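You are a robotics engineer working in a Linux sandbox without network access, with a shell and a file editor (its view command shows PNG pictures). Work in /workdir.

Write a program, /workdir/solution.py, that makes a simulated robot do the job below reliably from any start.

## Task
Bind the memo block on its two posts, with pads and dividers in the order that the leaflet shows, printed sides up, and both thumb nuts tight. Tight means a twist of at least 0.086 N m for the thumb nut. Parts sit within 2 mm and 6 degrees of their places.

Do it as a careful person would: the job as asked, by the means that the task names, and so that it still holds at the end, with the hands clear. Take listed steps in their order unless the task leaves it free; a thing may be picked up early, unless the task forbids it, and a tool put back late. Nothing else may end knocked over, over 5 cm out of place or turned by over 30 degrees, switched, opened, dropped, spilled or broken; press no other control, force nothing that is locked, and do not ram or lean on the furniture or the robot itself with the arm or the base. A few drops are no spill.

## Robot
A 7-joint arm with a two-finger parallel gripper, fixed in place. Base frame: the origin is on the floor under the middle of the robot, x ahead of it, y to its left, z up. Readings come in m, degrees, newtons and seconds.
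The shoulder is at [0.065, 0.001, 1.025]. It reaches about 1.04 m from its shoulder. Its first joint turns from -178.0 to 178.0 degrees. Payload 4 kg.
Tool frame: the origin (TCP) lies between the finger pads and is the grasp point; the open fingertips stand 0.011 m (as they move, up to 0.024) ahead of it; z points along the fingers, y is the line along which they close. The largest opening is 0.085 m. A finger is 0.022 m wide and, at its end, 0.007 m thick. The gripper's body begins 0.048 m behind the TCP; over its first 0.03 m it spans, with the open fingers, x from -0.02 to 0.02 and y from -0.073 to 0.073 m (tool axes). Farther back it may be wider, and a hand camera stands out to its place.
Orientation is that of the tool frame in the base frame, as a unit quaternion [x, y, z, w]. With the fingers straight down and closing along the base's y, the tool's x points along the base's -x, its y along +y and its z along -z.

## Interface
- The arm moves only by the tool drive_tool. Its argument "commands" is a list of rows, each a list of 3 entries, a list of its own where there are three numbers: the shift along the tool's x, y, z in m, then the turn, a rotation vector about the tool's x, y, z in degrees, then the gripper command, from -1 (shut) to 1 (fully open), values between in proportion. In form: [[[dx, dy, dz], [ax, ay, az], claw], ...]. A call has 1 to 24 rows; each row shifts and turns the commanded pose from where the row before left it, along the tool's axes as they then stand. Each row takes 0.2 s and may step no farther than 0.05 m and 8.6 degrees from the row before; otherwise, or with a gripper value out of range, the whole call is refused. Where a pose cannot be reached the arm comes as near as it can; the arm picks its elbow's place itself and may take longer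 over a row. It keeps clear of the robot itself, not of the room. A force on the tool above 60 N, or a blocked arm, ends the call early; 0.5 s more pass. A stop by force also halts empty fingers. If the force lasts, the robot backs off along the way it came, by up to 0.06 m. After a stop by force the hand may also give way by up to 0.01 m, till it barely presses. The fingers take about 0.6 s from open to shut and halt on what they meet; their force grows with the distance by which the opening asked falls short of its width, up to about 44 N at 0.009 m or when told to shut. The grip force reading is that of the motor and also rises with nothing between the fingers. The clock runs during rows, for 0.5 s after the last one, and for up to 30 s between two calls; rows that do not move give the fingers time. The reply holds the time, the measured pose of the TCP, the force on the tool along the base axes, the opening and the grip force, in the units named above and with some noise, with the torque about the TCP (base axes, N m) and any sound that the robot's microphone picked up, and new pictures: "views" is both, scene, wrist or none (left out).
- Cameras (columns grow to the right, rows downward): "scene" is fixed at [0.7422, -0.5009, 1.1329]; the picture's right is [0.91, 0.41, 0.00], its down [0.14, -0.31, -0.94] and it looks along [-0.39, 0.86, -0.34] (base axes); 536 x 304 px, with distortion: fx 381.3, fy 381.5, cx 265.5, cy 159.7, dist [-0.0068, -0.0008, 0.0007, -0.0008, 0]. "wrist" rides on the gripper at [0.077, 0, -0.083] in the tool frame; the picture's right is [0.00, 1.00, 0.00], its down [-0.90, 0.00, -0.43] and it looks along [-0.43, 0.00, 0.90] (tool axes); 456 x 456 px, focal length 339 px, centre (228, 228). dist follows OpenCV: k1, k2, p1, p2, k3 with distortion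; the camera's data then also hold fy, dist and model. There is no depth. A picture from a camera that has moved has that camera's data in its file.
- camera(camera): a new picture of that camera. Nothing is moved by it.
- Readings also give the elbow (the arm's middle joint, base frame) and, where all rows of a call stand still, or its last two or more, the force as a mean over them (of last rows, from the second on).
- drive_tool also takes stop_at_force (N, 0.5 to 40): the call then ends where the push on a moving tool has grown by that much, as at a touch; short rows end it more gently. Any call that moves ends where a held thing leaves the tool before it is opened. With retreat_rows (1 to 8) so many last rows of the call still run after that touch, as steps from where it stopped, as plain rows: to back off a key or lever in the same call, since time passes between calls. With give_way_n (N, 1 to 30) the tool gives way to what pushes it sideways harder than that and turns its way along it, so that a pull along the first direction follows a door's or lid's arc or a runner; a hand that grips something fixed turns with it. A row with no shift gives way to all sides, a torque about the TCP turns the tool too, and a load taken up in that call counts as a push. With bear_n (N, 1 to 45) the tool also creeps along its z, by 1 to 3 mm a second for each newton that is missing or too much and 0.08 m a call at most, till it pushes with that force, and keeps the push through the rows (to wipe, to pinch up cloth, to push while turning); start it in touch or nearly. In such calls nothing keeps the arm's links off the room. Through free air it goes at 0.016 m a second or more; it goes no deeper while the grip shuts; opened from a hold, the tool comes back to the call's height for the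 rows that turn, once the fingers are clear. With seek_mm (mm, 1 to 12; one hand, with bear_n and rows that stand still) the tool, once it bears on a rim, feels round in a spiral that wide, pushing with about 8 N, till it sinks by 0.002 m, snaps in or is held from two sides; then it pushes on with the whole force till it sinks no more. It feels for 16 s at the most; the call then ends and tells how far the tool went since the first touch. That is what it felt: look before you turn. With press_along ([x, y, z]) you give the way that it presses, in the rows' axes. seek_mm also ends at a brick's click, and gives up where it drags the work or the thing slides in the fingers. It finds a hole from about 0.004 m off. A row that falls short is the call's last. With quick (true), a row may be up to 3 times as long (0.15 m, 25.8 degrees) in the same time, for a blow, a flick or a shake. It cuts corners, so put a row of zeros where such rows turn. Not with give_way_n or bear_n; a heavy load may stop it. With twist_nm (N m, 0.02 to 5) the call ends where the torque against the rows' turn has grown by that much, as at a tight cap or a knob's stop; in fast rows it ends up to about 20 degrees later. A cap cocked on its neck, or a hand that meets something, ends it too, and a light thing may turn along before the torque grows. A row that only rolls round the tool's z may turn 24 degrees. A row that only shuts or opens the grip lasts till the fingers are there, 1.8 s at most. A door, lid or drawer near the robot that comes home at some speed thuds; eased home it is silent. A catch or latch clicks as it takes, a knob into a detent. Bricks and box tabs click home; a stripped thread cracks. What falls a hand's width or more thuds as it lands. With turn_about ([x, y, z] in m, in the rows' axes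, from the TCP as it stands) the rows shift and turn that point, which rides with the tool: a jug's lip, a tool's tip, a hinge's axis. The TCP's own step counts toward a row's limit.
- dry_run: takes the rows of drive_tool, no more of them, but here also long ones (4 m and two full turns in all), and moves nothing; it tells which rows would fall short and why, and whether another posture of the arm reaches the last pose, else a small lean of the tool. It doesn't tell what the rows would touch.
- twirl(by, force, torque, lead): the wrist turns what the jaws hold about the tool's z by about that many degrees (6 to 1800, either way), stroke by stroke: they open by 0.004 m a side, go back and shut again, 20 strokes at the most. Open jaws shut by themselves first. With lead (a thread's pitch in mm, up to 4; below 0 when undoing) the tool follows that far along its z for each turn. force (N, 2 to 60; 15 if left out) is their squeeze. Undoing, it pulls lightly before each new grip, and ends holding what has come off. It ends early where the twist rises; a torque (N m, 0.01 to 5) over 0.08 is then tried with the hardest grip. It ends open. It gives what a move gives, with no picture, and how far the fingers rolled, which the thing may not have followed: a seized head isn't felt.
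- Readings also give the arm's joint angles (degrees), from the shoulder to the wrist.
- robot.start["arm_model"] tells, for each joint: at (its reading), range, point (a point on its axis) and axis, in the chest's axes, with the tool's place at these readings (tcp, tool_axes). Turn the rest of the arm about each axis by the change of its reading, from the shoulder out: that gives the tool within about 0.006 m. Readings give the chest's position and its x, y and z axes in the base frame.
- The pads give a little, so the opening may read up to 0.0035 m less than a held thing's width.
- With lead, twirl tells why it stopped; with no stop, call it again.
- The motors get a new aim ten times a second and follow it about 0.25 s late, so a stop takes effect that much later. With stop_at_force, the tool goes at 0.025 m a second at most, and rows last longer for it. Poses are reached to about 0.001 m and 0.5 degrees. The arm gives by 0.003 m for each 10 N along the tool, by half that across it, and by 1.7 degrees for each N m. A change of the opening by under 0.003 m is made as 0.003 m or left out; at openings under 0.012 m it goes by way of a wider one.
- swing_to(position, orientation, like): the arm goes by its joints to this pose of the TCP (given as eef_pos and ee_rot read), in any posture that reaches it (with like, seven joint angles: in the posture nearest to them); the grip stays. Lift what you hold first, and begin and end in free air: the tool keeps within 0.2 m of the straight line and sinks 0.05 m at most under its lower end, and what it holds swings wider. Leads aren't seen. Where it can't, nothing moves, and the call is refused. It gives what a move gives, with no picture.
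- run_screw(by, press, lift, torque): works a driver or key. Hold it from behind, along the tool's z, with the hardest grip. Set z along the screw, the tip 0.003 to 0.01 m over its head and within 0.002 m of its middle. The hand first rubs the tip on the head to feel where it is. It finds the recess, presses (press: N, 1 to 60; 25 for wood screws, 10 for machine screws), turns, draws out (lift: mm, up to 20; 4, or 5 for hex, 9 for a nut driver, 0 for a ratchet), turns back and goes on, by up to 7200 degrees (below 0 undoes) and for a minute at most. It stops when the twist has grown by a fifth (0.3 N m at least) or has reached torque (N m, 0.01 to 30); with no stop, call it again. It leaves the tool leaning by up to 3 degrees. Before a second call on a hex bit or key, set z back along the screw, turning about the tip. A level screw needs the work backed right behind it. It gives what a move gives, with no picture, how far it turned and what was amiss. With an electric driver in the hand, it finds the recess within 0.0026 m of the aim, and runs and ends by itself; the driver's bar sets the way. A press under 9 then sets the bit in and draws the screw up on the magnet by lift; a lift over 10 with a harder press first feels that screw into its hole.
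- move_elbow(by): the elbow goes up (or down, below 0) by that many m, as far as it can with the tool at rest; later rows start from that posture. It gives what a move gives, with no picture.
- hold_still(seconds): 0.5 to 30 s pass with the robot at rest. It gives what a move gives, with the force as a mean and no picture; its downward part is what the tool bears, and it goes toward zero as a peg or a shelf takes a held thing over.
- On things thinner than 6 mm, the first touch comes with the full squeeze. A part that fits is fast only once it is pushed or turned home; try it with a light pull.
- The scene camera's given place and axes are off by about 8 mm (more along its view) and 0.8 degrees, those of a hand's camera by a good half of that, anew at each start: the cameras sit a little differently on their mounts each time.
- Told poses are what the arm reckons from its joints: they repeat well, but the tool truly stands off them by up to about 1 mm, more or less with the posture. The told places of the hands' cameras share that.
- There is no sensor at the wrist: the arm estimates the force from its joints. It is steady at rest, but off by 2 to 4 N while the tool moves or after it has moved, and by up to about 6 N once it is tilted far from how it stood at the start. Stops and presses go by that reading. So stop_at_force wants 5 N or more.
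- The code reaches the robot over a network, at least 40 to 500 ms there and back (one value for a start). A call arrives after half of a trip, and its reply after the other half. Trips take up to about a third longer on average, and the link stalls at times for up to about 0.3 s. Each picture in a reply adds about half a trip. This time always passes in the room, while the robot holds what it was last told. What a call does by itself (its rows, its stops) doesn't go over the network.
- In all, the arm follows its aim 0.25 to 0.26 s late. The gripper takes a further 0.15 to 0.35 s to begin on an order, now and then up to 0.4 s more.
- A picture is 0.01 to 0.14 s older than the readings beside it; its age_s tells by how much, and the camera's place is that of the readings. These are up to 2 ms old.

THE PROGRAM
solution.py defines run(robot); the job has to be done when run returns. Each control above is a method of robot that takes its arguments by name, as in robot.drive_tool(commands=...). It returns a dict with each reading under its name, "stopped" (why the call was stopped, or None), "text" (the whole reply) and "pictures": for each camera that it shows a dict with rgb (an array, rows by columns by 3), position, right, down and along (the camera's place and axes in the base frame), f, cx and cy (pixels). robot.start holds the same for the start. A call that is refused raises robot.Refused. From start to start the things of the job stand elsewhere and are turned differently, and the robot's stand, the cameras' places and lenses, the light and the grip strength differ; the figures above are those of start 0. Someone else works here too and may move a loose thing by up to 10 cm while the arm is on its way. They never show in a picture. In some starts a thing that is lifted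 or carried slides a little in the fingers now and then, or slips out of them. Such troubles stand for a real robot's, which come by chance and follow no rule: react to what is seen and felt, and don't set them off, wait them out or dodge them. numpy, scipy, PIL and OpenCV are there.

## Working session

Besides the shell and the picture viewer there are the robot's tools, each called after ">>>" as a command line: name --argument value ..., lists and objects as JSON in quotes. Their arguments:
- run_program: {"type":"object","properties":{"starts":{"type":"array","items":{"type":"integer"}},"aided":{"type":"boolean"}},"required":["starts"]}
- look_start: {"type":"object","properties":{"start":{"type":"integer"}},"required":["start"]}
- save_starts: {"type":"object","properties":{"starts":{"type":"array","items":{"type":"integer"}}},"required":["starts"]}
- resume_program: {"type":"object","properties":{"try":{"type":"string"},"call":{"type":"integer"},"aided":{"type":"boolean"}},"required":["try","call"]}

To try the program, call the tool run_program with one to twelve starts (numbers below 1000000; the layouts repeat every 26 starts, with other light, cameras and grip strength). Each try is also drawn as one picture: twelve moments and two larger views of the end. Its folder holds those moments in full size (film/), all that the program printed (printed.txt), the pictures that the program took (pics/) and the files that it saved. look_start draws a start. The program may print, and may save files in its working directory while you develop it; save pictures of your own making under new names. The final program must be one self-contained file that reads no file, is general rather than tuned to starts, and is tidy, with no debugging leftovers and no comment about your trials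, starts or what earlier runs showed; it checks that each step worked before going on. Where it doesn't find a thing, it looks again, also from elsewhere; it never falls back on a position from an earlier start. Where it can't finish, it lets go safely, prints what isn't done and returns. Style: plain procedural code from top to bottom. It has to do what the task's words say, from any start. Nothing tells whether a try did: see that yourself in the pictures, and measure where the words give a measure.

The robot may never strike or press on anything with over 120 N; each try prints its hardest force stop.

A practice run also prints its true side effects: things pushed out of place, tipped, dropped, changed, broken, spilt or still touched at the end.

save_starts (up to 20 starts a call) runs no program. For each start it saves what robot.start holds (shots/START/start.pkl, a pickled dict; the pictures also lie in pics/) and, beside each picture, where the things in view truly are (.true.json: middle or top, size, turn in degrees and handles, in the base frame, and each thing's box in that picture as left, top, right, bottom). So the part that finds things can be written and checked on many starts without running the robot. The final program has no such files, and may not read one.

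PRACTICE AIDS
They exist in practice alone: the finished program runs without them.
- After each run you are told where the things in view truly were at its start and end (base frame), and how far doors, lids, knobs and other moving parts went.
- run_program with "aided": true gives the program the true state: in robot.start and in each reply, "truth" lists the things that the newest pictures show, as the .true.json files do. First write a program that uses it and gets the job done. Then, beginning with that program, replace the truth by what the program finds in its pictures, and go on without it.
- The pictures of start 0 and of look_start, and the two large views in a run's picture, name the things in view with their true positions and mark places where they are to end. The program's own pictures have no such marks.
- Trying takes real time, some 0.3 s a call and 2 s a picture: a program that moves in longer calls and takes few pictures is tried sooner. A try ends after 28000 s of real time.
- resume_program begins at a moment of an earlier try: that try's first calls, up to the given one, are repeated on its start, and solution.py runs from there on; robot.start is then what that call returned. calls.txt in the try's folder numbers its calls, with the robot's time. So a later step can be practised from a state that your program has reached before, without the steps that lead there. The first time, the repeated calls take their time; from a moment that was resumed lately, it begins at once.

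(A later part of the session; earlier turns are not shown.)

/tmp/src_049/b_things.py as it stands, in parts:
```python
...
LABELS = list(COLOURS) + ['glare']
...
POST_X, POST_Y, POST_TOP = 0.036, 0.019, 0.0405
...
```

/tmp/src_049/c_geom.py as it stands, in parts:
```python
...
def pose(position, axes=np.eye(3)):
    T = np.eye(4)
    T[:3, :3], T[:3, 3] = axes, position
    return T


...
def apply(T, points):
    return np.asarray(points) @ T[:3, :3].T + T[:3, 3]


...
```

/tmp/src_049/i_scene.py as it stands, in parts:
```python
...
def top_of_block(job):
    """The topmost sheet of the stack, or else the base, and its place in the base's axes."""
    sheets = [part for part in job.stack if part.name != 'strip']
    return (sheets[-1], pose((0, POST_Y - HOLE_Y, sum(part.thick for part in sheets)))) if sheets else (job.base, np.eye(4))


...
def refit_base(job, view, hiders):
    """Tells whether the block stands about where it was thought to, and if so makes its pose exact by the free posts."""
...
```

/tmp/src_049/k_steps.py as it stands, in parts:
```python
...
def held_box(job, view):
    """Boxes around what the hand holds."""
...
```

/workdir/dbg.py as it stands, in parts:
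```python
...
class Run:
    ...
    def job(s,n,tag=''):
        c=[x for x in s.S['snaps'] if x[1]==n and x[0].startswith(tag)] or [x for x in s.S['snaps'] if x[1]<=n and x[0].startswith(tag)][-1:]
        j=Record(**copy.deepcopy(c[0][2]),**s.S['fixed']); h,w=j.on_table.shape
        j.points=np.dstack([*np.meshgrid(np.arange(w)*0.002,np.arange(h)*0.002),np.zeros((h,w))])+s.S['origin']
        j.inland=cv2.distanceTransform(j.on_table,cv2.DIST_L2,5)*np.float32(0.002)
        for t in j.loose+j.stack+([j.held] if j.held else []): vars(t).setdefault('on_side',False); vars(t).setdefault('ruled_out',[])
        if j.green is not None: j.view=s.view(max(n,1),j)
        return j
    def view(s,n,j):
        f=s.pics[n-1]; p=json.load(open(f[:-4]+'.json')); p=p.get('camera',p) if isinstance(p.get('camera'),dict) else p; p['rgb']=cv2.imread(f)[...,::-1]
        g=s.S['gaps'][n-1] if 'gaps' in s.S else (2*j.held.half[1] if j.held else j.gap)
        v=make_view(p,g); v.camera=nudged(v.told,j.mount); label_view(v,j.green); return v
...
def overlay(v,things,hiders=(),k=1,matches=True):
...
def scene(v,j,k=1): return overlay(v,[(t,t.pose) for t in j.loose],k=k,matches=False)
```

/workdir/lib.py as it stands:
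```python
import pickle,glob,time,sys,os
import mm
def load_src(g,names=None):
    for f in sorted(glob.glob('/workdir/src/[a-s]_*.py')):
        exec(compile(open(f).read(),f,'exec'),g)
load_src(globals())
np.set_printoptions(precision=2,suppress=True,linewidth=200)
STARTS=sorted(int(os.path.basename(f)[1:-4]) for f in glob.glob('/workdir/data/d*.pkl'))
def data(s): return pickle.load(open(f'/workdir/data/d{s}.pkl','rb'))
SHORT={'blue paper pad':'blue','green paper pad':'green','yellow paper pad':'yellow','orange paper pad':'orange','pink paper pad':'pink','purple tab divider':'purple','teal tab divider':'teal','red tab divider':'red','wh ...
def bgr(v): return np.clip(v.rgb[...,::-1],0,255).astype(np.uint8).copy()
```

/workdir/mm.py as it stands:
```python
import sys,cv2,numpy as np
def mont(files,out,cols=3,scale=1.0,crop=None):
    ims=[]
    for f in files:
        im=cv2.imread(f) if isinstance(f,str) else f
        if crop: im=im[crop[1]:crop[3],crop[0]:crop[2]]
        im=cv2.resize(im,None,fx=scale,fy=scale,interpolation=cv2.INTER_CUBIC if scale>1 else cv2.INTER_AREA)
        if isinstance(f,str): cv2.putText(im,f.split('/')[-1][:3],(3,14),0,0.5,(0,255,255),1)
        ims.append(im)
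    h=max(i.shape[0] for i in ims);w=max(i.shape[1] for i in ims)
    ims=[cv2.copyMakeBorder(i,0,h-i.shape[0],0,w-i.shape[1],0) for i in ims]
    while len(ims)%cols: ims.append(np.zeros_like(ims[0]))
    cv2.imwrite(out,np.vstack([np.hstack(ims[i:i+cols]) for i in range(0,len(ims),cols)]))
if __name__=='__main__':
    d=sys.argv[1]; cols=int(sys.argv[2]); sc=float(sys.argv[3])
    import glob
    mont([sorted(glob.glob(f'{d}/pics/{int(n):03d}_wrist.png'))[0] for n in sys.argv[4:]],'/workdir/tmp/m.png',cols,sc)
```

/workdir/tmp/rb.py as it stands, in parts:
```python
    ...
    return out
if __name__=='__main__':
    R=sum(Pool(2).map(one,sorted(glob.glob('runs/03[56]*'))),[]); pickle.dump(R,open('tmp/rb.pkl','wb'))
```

```bash
cd /workdir && python3 - <<'P'
from dbg import *
import mm
r=Run('049_start168'); ims=[]
for n in(17,18,21,23,24,26,29,34,60,62,64,67):
    j=r.job(n); v=r.view(n,j); ims.append(scene(v,j))
mm.mont(ims,'tmp/m.png',4,0.85)
P
grep -n "" runs/049_start168/log.txt | sed -n '216,250p' | sed 's/|ee_rot.*want/ want/' | cut -c1-170
```

```text
216:  590 v66  pick_up yellow True
217:  593 v67   best_grasp yellow -> plan(skew20/-4 spin180 lean30 shift-3 depth4.1 cost7.8 roll-49 INDIRECT) (774.4 326.8 750.2 y144.1 t7.5) sh0.98
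218:  593 v67   slide_free yellow
219:  593 v67    plan_slide yellow ->  (771.6 334.1 776.3 y24.6 t14.0)[-32.39  23.47   0.  ]False
220:  600 v67    feel  -> 4.20m touch z776.4
221:  604 v67    SHORT clock: 603.5|eef_pos: [0.7451, 0.3559, 0.7771] want (739.7 357.8 776.4 y24.6 t14.0) at (745.3 356.0 776.7 y24.7 t14.7) [26.0, 69.9, -7.4, 37.9, 9.9
222:  605 v67    SHORT clock: 605.4|eef_pos: [0.7403, 0.3572, 0.8089] want (745.3 356.0 816.7 y24.7 t14.7) at (740.5 357.3 808.5 y24.5 t13.8) [26.0, 68.1, -7.7, 35.6, 9.3
223:  605 v67   slide_free -> True 
224:  605 v67  pick_up -> False gap11.6 F0
225:  605 v67  pick_up yellow True
226:  608 v68   best_grasp yellow -> plan(skew20/-4 spin180 lean30 shift-9 depth3.9 cost8.1 roll-48 INDIRECT) (769.1 332.8 750.5 y144.3 t7.7) sh0.93
227:  613 v69   best_grasp yellow -> plan(skew20/-4 spin180 lean30 shift-25 depth4.0 cost8.5 roll-47 INDIRECT) (769.0 333.3 750.2 y144.2 t8.6) sh0.97
228:  622 v69   feel  -> -0.15m  z765.7
229:  627 v70   refit_held  -> 8.62m (-25.0 -3.6 9.9 y-164.4 t26.6) gap54.0 F21 sh0.13 0.87
230:  627 v70  pick_up -> True gap54.0 F21
231:  627 v70  set_down
232:  627 v70   best_grasp yellow -> plan(spin180 lean14 shift0 depth5.5 cost1.0 roll-76 direct) (649.3 264.1 758.1 y134.8 t0.0) sh0.97
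233:  627 v70   parking_pose yellow -> (662.9 251.7 778.1 y-31.3 t26.3) 
234:  631 v71   refit_held  -> 0.00m (-25.0 -3.6 9.9 y-164.4 t26.6) gap54.0 F21 sh0.88 0.91
235:  634 v71   feel  -> 4.88m touch z779.0
236:  637 v71  set_down -> None 
237:  637 v71  pick_up yellow True
238:  639 v72   best_grasp yellow -> plan(spin180 lean14 shift0 depth5.5 cost1.0 roll-76 direct) (650.0 264.3 758.1 y134.7 t0.0) sh0.99
239:  642 v73   best_grasp yellow -> plan(spin180 lean14 shift0 depth5.5 cost1.0 roll-76 direct) (649.9 264.3 758.1 y134.7 t0.0) sh0.99
240:  648 v73   feel  -> 0.11m  z775.4
241:  652 v74   refit_held  -> 0.55m (-5.0 0.0 16.7 y-180.0 t14.0) gap52.0 F21 sh0.62 0.87
242:  652 v74  pick_up -> True gap52.0 F21
243:  652 v74  thread_on
244:  652 v74   hover_over_posts
245:  652 v74    sighting_pose (556.5 418.0 835.0 y156.1 t14.0) -> (593.2 352.6 839.0 y156.1 t14.0) [ 60. -45.   4.]
246:  660 v75    refit_held  -> 0.51m (-5.2 0.1 16.9 y-179.9 t14.4) gap52.0 F21 sh0.86 0.91
247:  660 v75    refit_base  -> True (556.2 415.5 767.1 y-24.0 t0.0)
248:  663 v76    refit_held  -> 0.00m (-5.2 0.1 16.9 y-179.9 t14.4) gap52.0 F21 sh0.93 0.94
249:  663 v76   hover_over_posts -> (556.3 417.6 835.3 y156.0 t14.4) 
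250:  674 v76   ease_down (556.3 417.6 835.3 y156.0 t14.4) -> 10.64m of 10.5 miss [ 0.01 -0.31  0.01 -0.31] F[0.2, 0.9, 2.1]
```

View /workdir/tmp/m.png

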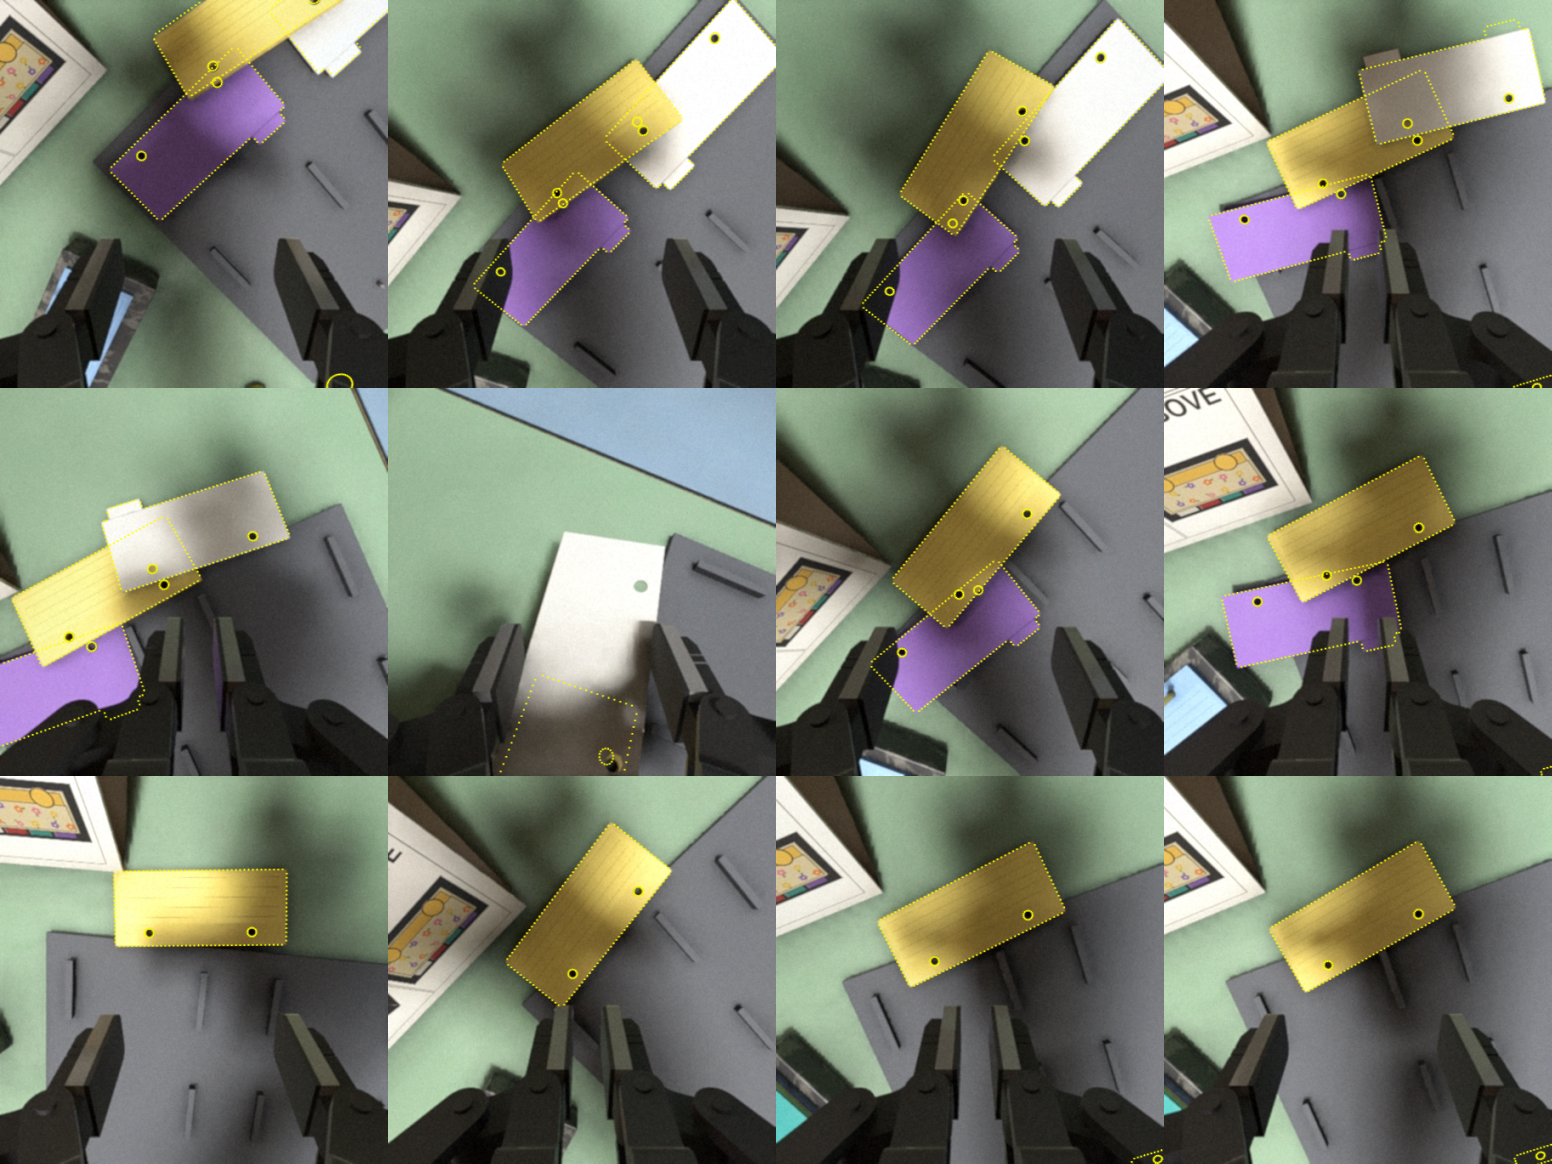

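```bash
cd /workdir && f(){ grep -n "" runs/049_start$1/log.txt | sed -n "/ v$2 /,/ v$3 /p" | sed 's/|ee_rot.*want/ want/' | cut -c1-210 | grep -vE "hover_over_posts$|thread_on$|set_down"; }; f 163 13 17 | tail -22; echo; f 167 75 78; echo; f 167 111 116; echo;  f 172 76 78; echo; f 157 101 109 | tail -22
```

```text
32:  107 v13  unearth blue
33:  107 v13   look_for blue
34:  110 v14   look_for -> True 
35:  110 v14  unearth -> True 
36:  110 v14  pick_up blue True
37:  114 v15   best_grasp blue -> None (488.2 437.4 761.7 y-63.6 t40.9) sh0.37
38:  114 v15   slide_free blue
39:  114 v15    plan_slide blue ->  (478.1 435.5 793.8 y135.6 t14.0)[-127.53 -112.41    0.  ]False
40:  124 v15    SHORT clock: 124.4|eef_pos: [0.4814, 0.4354, 0.8362] want (478.1 435.5 823.8 y135.6 t14.0) at (481.7 435.5 835.9 y135.5 t13.8) [23.0, 56.7, -35.7, 66.1, 17.3, 63.2, 83.2]
41:  128 v15    SHORT clock: 127.5|eef_pos: [0.3873, 0.3455, 0.9995] want (388.7 344.1 1009.9 y135.5 t13.8) at (387.6 345.6 999.2 y135.2 t14.0) [11.5, 32.5, -43.5, 82.0, 8.2, 72.4, 82.8]
42:  128 v15    swing (387.6 344.1 1009.9 y135.6 t14.0)
43:  130 v15    swing -> None 
44:  135 v15    feel  -> 2.60m touch z791.8
45:  142 v15    SHORT clock: 142.0|eef_pos: [0.3958, 0.3615, 0.7659] want (350.4 323.1 791.8 y135.6 t14.0) at (396.1 361.6 765.6 y135.7 t13.8) [35.4, 46.2, -4.6, 96.9, -16.9, 39.0, 110.5]
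46:  144 v15    SHORT clock: 144.1|eef_pos: [0.3924, 0.3586, 0.7997] want (396.1 361.6 805.6 y135.7 t13.8) at (392.7 358.7 799.4 y135.6 t14.0) [35.6, 42.6, -4.3, 96.0, -15.8, 44.2, 108.4]
47:  144 v15   slide_free -> True 
48:  144 v15  pick_up -> False gap11.5 F0
49:  144 v15  pick_up blue True
50:  147 v16  pick_up -> False gap11.5 F0
51:  147 v16  unearth blue
52:  147 v16   look_for blue
53:  151 v17   look_for -> True 

191:  622 v75   refit_held  -> 0.00m (-5.3 -0.2 20.1 y180.0 t15.8) gap52.0 F36 sh0.87 0.87
192:  631 v76   is_seated white -> [True False] flat0.57 free0.96 off1.2 shows0.83 tilt8.0 dz4.4 base (586.0 45.8 766.5 y-146.5 t0.0)
193:  631 v76   press_down white
194:  639 v76    feel  -> 9.30m touch z820.8
195:  640 v76   press_down -> False 
196:  643 v77   is_seated white -> [True False] flat0.53 free0.97 off0.8 shows0.89 tilt8.7 dz4.8 base (586.0 45.8 766.5 y-146.5 t0.0)
197:  643 v77  thread_on -> False 
198:  643 v77  pick_up white True
199:  647 v78  pick_up -> False gap11.6 F0

269:  879 v111   refit_held  -> 0.00m (-4.4 -0.1 15.9 y-179.9 t13.7) gap52.0 F38 sh0.89 0.92
270:  879 v111   refit_base  -> False (585.4 45.9 766.5 y-146.4 t0.0)
271:  879 v111   find_base [] -> False (585.4 45.9 766.5 y-146.4 t0.0)
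272:  879 v111   look_for_base
273:  884 v112    find_base [] -> False (585.4 45.9 766.5 y-146.4 t0.0)
274:  893 v113    find_base [] -> False (585.4 45.9 766.5 y-146.4 t0.0)
275:  904 v114    find_base [] -> False (585.4 45.9 766.5 y-146.4 t0.0)
276:  918 v115    find_base [] -> False (585.4 45.9 766.5 y-146.4 t0.0)
277:  918 v115   look_for_base -> False 
278:  918 v115  hover_over_posts -> None 
280:  918 v115   best_grasp cover -> plan(spin180 lean14 shift0 depth5.5 cost0.9 roll59 direct) (513.5 247.5 755.9 y-99.6 t0.0) sh0.99
281:  918 v115   parking_pose cover -> (513.6 248.0 772.4 y80.4 t13.7) 
282:  926 v116   refit_held  -> 0.00m (-4.4 -0.1 15.9 y-179.9 t13.7) gap52.0 F38 sh0.86 0.86

187:  710 v76   refit_held  -> 0.00m (-5.9 0.1 16.8 y0.0 t13.6) gap51.8 F21 sh0.84 0.85
188:  722 v77   is_seated white -> [True False] flat0.64 free1.00 off0.9 shows0.86 tilt4.3 dz4.6 base (398.2 408.3 765.6 y-64.1 t0.0)
189:  722 v77   press_down white
190:  730 v77    feel  -> 8.50m touch z819.4
191:  731 v77   press_down -> False 
192:  734 v78   is_seated white -> [True True] flat1.00 free0.99 off0.9 shows0.61 tilt1.0 dz0.1 base (398.2 408.3 765.6 y-64.1 t0.0)

233:  827 v101  best_grasp cover -> plan(spin180 lean14 shift0 depth5.5 cost2.1 roll-44 direct) (792.0 54.5 750.1 y142.1 t8.4) sh0.97
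234:  840 v101  feel  -> -0.74m  z766.3
235:  845 v102  refit_held  -> 1.10m (-4.9 0.1 16.6 y-179.9 t14.8) gap51.8 F20 sh0.77 0.95
236:  845 v102 pick_up -> True gap51.8 F20
239:  845 v102   sighting_pose (450.7 469.7 831.7 y-96.0 t14.8) -> (397.2 535.6 835.7 y-96.0 t14.8) [60. 60.  4.]
240:  859 v103   refit_held  -> 0.63m (-4.9 -0.0 16.4 y-180.0 t14.3) gap51.8 F20 sh0.87 0.92
241:  859 v103   refit_base  -> False (452.6 470.0 765.5 y83.9 t0.0)
242:  859 v103   find_base [] -> False (452.6 470.0 765.5 y83.9 t0.0)
243:  859 v103   look_for_base
244:  866 v104    find_base [] -> True (450.1 443.7 765.5 y84.4 t0.0)
245:  866 v104   look_for_base -> True 
246:  866 v104   sighting_pose (448.0 443.3 831.4 y-95.6 t14.3) -> (394.1 508.8 835.4 y-95.6 t14.3) [60. 60.  4.]
247:  874 v105   refit_held  -> 0.00m (-4.9 -0.0 16.4 y-180.0 t14.3) gap51.8 F19 sh0.91 0.92
248:  874 v105   refit_base  -> False (450.1 443.7 765.5 y84.4 t0.0)
249:  874 v105   find_base [] -> False (450.1 443.7 765.5 y84.4 t0.0)
250:  874 v105   look_for_base
251:  881 v106    find_base [] -> False (450.1 443.7 765.5 y84.4 t0.0)
252:  890 v107    find_base [] -> False (450.1 443.7 765.5 y84.4 t0.0)
253:  901 v108    find_base [] -> False (450.1 443.7 765.5 y84.4 t0.0)
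254:  913 v109    find_base [] -> False (450.1 443.7 765.5 y84.4 t0.0)
```

```bash
cd /workdir && python3 - <<'P'
from dbg import *
import mm
ims=[]
r=Run('049_start167')
for n in(75,76,77,78,111,112,114):
    j=r.job(n); v=r.view(n,j); top,pl=top_of_block(j); ims.append(overlay(v,[(top,j.base.pose@pl)],matches=n>100))
r=Run('049_start157')
for n in(103,104,106):
    j=r.job(103,'refit_base'); v=r.view(n,j); top,pl=top_of_block(j); ims.append(overlay(v,[(top,j.base.pose@pl)],matches=True))
r=Run('048_start150')
for n in(85,86):
    j=r.job(85,'refit_base'); v=r.view(n,j); top,pl=top_of_block(j); ims.append(overlay(v,[(top,j.base.pose@pl)],matches=True))
mm.mont(ims,'tmp/m.png',4,0.85)
P
grep -n "" runs/049_start167/log.txt | sed -n '183,191p;199,225p' | sed 's/|ee_rot.*want/ want/' | cut -c1-170
```

```text
183:  593 v72  thread_on
184:  593 v72   hover_over_posts
185:  593 v72    sighting_pose (586.8 43.5 835.8 y33.9 t15.5) -> (579.0 -52.1 839.8 y33.9 t15.5) [60. 75.  4.]
186:  600 v73    refit_held  -> 0.00m (-5.3 -0.0 20.2 y180.0 t15.5) gap52.0 F36 sh0.73 0.76
187:  600 v73    refit_base  -> True (586.0 45.8 766.5 y-146.5 t0.0)
188:  604 v74    refit_held  -> 0.27m (-5.3 -0.2 20.1 y180.0 t15.8) gap52.0 F36 sh0.85 0.90
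189:  604 v74   hover_over_posts -> (587.0 43.6 835.8 y33.3 t15.8) 
190:  621 v74   ease_down (587.0 43.6 835.8 y33.3 t15.8) -> 10.67m of 10.5 miss [-0.24  0.08  0.02 -0.33] F[-2.3, -0.1, 0.2]
191:  622 v75   refit_held  -> 0.00m (-5.3 -0.2 20.1 y180.0 t15.8) gap52.0 F36 sh0.87 0.87
199:  647 v78  pick_up -> False gap11.6 F0
200:  647 v78  unearth white
201:  647 v78   look_for white
202:  651 v79    may_be white -> False (532.8 -149.5 765.0 y-91.8 t3.0)
203:  675 v85    may_be white -> False (531.5 -154.3 758.2 y-91.9 t2.3)
204:  675 v85   look_for -> True 
205:  675 v85  unearth -> True 
206:  675 v85  pick_up white True
207:  688 v86   best_grasp white -> plan(spin0 lean14 shift0 depth5.5 cost2.3 roll32 direct) (558.8 454.1 757.7 y74.4 t11.9) sh0.70
208:  694 v87  pick_up -> False gap62.4 F0
209:  694 v87  unearth white
210:  694 v87   look_for white
211:  698 v88    may_be white -> False (557.9 451.4 754.5 y73.6 t0.0)
212:  703 v89   look_for -> True 
213:  703 v89  unearth -> True 
214:  703 v89  pick_up white True
215:  706 v90   best_grasp white -> plan(spin180 lean14 shift0 depth2.9 cost1.9 roll28 direct) (586.6 43.2 796.3 y-147.1 t8.8) sh0.95
216:  710 v91   best_grasp white -> plan(skew0/-8 spin180 lean14 shift0 depth1.3 cost8.2 roll32 INDIRECT) (586.9 43.8 794.2 y-147.1 t9.3) sh0.96
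217:  724 v91   feel  -> -0.31m  z811.7
218:  729 v92   refit_held  -> 1.29m (-5.2 -0.2 16.4 y179.1 t16.1) gap51.2 F24 sh0.49 0.90
219:  729 v92  pick_up -> True gap51.2 F24
220:  729 v92  set_down
221:  729 v92   best_grasp white -> plan(spin180 lean14 shift0 depth5.5 cost0.9 roll59 direct) (513.5 247.5 755.5 y-99.6 t0.0) sh0.96
222:  729 v92   parking_pose white -> (513.9 248.6 772.7 y79.5 t13.5) 
223:  735 v93   refit_held  -> 0.00m (-5.2 -0.2 16.4 y179.1 t16.1) gap51.2 F23 sh0.85 0.87
224:  738 v93   feel  -> 3.75m touch z775.0
225:  741 v93  set_down -> None 
```

View /workdir/tmp/m.png

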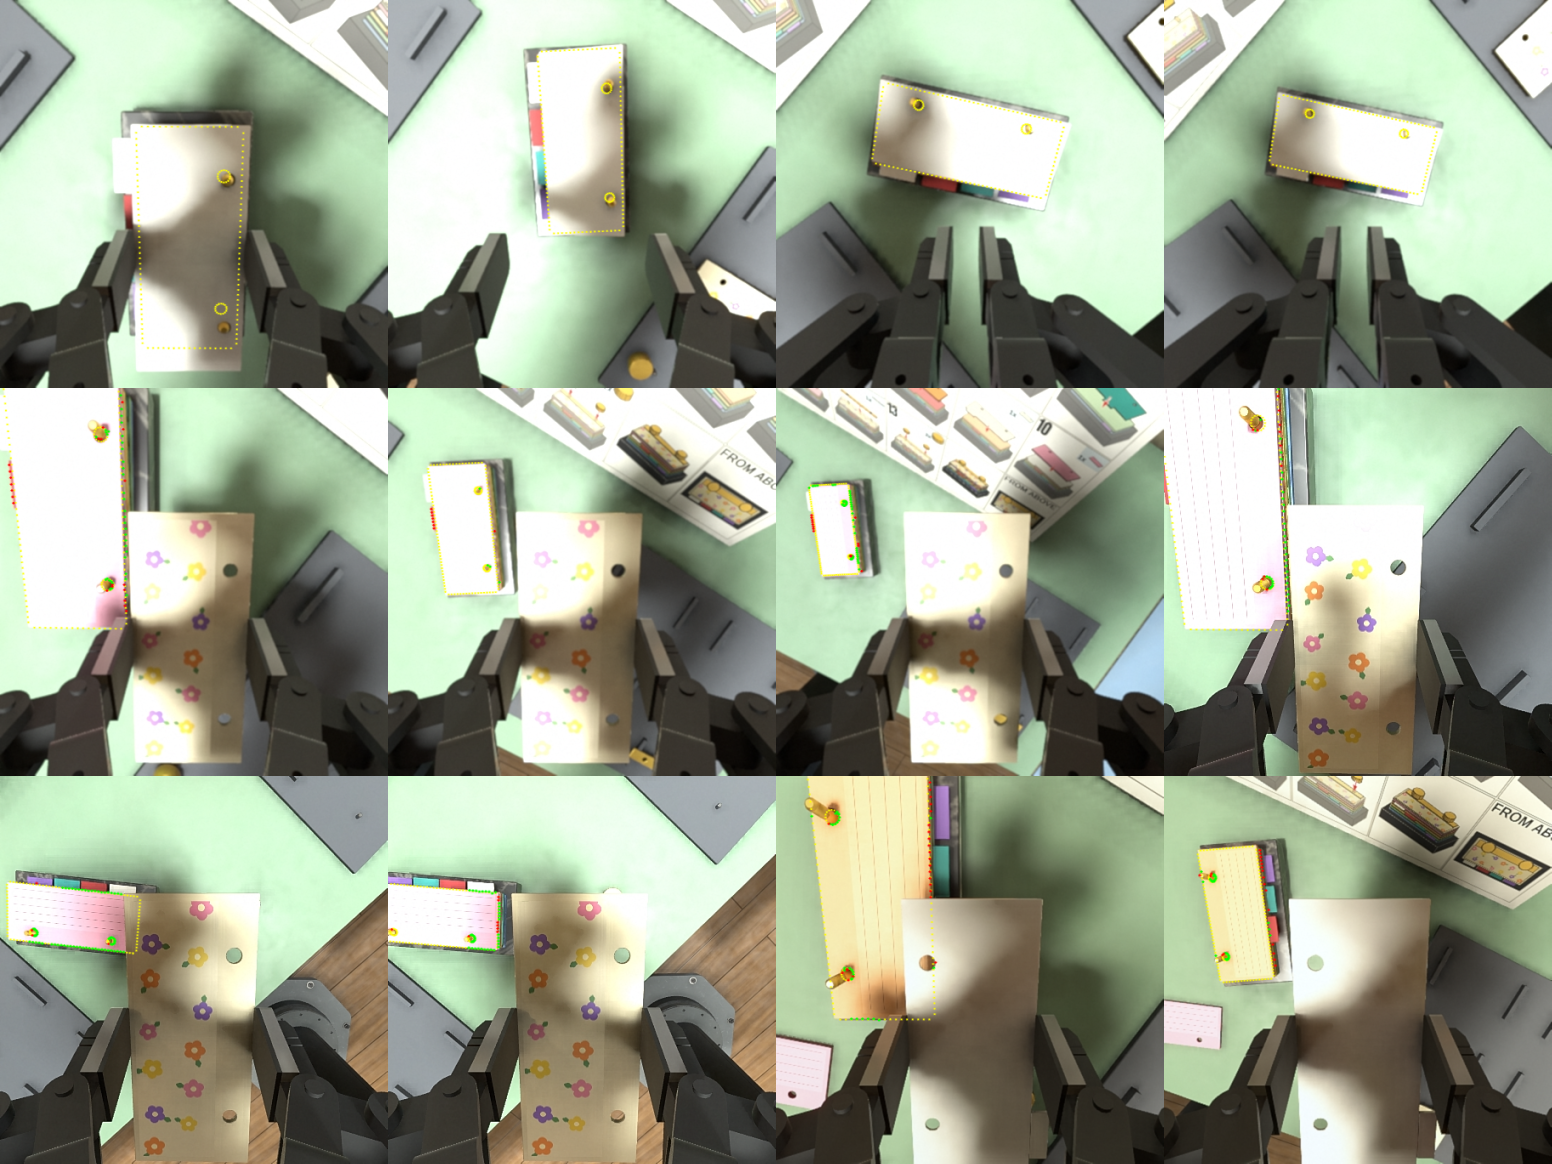

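```bash
cd /workdir && sed -n 18,50p src/f_shapes.py; sed -n 135,176p src/j_plan.py; grep -n "shades" src/[a-s]_*.py; grep -c "refit_base  -> False" runs/04[489]*/log.txt | grep -v ":0"
```

```text
def make_thing(name, colours, size, holes=(), bore=0.0031, tab=None):
    """A flat thing. Its pose is that of the middle of its top face; x is its length, and holes lie toward +y."""
    x, y = size[0] / 2, size[1] / 2
    bulge = [] if tab is None else [(tab - 0.012, -y), (tab - 0.012, -y - 0.008), (tab + 0.012, -y - 0.008), (tab + 0.012, -y)]
    corners = [(-x, -y), *bulge, (x, -y), (x, y), (-x, y)]
    rim = [straight_rim(a, b, x / 20) for a, b in zip(corners, corners[1:] + corners[:1])]
    if name == 'nut':
        rim = [round_rim((0, 0), x - 0.5 * MM, 48, 1)]
    shades = PALE if name in ('white', 'cover', 'strip', 'nut', 'base') else ()
    return Record(name=name, colours=[LABELS.index(c) for c in colours], shades=[LABELS.index(c) for c in shades],
                  half=np.array([x, y]), thick=size[2], tab=tab, holes=np.array([(*h, 0.0) for h in holes]), rim=np.vstack(rim),
                  bores=np.vstack([np.zeros((0, 6))] + [round_rim(h, bore, 16, -1) for h in holes]),
                  pose=None, last_seen=None, upside_down=False, on_side=False, failed=[], ruled_out=[])


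def make_parts():
    """The flat parts that go on the posts, by name."""
    holes = [(-POST_X, HOLE_Y), (POST_X, HOLE_Y)]
    parts = [make_thing(colour, [colour] + ['brass'] * (colour == 'yellow'), (0.12, 0.052, 0.004), holes) for colour in PADS]
    parts += [make_thing(colour, [colour] + ['glare'] * (colour == 'white'), (0.12, 0.052, 0.002), holes, tab=tab)
              for colour, tab in TAB_MIDDLES.items()]
    parts += [make_thing('cover', ['cream', 'glare'], (0.12, 0.052, 0.0024), holes),
              make_thing('strip', BRASSY, (0.112, 0.014, 0.002), [(-POST_X, 0), (POST_X, 0)], bore=0.0033)]
    return {part.name: part for part in parts}


def make_nut():
    return make_thing('nut', (*BRASSY, 'cream', 'white', 'orange'), (0.022, 0.022, 0.013))


def turn_face(thing):
    """Notes that the thing's other face is up, and so its tab toward the other end."""
    thing.upside_down, thing.rim, thing.tab = not thing.upside_down, thing.rim * (-1, 1, 1, -1, 1, 1), thing.tab and -thing.tab


def sighting_pose(job, hover):
    """A low pose near the hover pose from which the camera sees the free posts and the block past what the hand holds."""
    ahead, across = unit(hover[:3, 0] * (1, 1, 0)), unit(hover[:3, 1] * (1, 1, 0))
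    (top, place), foot = top_of_block(job), max(stack_height(job), POST_TOP - 0.02)
    posts = np.vstack([corners_of((x - 0.007, POST_Y - 0.007, foot), (x + 0.007, POST_Y + 0.007, POST_TOP)) for x in free_posts(job)])
    marks = [apply(job.base.pose, posts), apply(job.base.pose @ place, top.rim[:, :3])]
    slabs, points = slabs_of(job, coarse=True), load_points(job)
    poses = [shifted(hover, rise * UP + side * across - back * ahead) for rise in (0.004, 0.02, 0.04, 0.07)
             for side in np.arange(-6, 7) * 0.015 for back in (0, 0.02, 0.04, 0.06)]
    for T in sorted(poses, key=lambda T: 4 * T[2, 3] + np.linalg.norm((T - hover)[:2, 3]) + np.linalg.norm((T - job.aim)[:2, 3])):
        view = Record(**{**vars(job.view), 'tool': T, 'camera': T @ pose(CAMERA_AT, CAMERA_AXES)})
        clear = clear_of(view, held_box(job, view))
        post_share, rim_share = (sample(clear, project(view, spots[None])).mean() for spots in marks)
        if post_share > 0.999 and rim_share > 0.55 and reachable(T) and least_room(job, slabs, [T], points) > 0.005:
            return T
    return None


# ---------------------------------------------------------------- choosing grasps and places

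def seat_of(job, thing):
    """Where the thing's top face lies once it is on its posts."""
    if thing.name == 'nut':
        return job.base.pose @ pose((free_posts(job)[0], POST_Y, stack_height(job) + thing.thick))
    return job.base.pose @ pose((0, POST_Y - thing.holes[0, 1], stack_height(job) + thing.thick))


def placing_pose(job, thing, grip):
    """The tool's pose that holds the thing just above its posts, or None if the arm can't take it with this grip."""
    seat = shifted(seat_of(job, thing), (POST_TOP - stack_height(job) + HOVER) * UP)
    if thing.name == 'nut':
        axes = fingers_down(bearing(seat[:3, 3]))
        return pose(seat[:3, 3] - axes @ grip[:3, 3], axes) if angle_between(grip[:3, 2], -UP) < 8 else None
    poses = [T @ inverse(grip) for T in [seat] + [half_turned(seat)] * (thing.name == 'strip')]
    leaflet, points = slabs_of(job)[:2], hand_points(0.06)
    return min((T for T in poses if reachable(T, -0.01) and abs(roll_of(T)) < MAX_ROLL - 5
                and least_room(job, leaflet, [shifted(T, -0.04 * UP)], points) > 0.005), key=lambda T: abs(roll_of(T)), default=None)


def may_hide_another(job, thing):
src/f_shapes.py:26:    shades = PALE if name in ('white', 'cover', 'strip', 'nut', 'base') else ()
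src/f_shapes.py:27:    return Record(name=name, colours=[LABELS.index(c) for c in colours], shades=[LABELS.index(c) for c in shades],
src/g_see.py:25:    for name, shades in COLOURS.items():
src/g_see.py:26:        reds, blues, levels = np.array(shades, np.float32).T
src/h_find.py:76:    looks = [(view, np.maximum(odds_of(view, thing.colours), 0.4 * odds_of(view, thing.shades)), clear_of(view, hiders)) for view in views]
src/h_find.py:115:                                                       lambda v: odds_of(v, thing.colours + thing.shades)], hiders)
src/i_scene.py:177:    return boxes + [box_of(job.base, job.base.pose), *stack_boxes(job)] * (thing.pose is not None or bool(thing.shades))
runs/044_start150/log.txt:1
runs/048_start150/log.txt:2
runs/049_start157/log.txt:3
runs/049_start167/log.txt:1
```

```bash
cd /workdir && cat > tmp/rb2.py <<'P'
import sys; sys.path.insert(0,'/workdir')
from dbg import *
from multiprocessing import Pool
def one(d):
    r=Run(os.path.basename(d)); out=[]
    for t,n,_ in r.S['snaps']:
        if t.startswith('refit_base'):
            res=[]
            for ex in ((),('glare','cream','yellow')):
                j=r.job(n,'refit_base'); v=j.view; hid=held_box(j,v)
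                if not j.stack: break
                for p in j.stack: p.shades=p.shades+[LABELS.index(c) for c in ex if LABELS.index(c) not in p.shades]
                ok=refit_base(j,v,hid); res.append(apply(j.base.pose,[(-POST_X,POST_Y,0),(POST_X,POST_Y,0)]) if ok else None)
            if res and (res[0] is None or res[1] is None or abs(res[0]-res[1]).max()>0.00035): out.append((d[-12:],n,len(j.stack),[x is not None for x in res],None if res[0] is None or res[1] is None else round(abs(res[0]-res[1]).max()*1000,2)))
    return out
if __name__=='__main__':
    for x in sum(Pool(2).map(one,sorted(glob.glob('runs/04[89]*'))+['runs/044_start150']),[]): print(x)
P
time python3 tmp/rb2.py
```

```text
('048_start150', 85, 7, [False, True], None)
('048_start150', 89, 7, [False, True], None)
('049_start157', 103, 9, [False, True], None)
('049_start157', 105, 9, [False, False], None)
('049_start157', 114, 9, [False, False], None)
('049_start167', 111, 9, [False, True], None)
('044_start150', 90, 7, [False, True], None)
real	1m26.681s
user	2m24.193s
sys	0m4.591s
```

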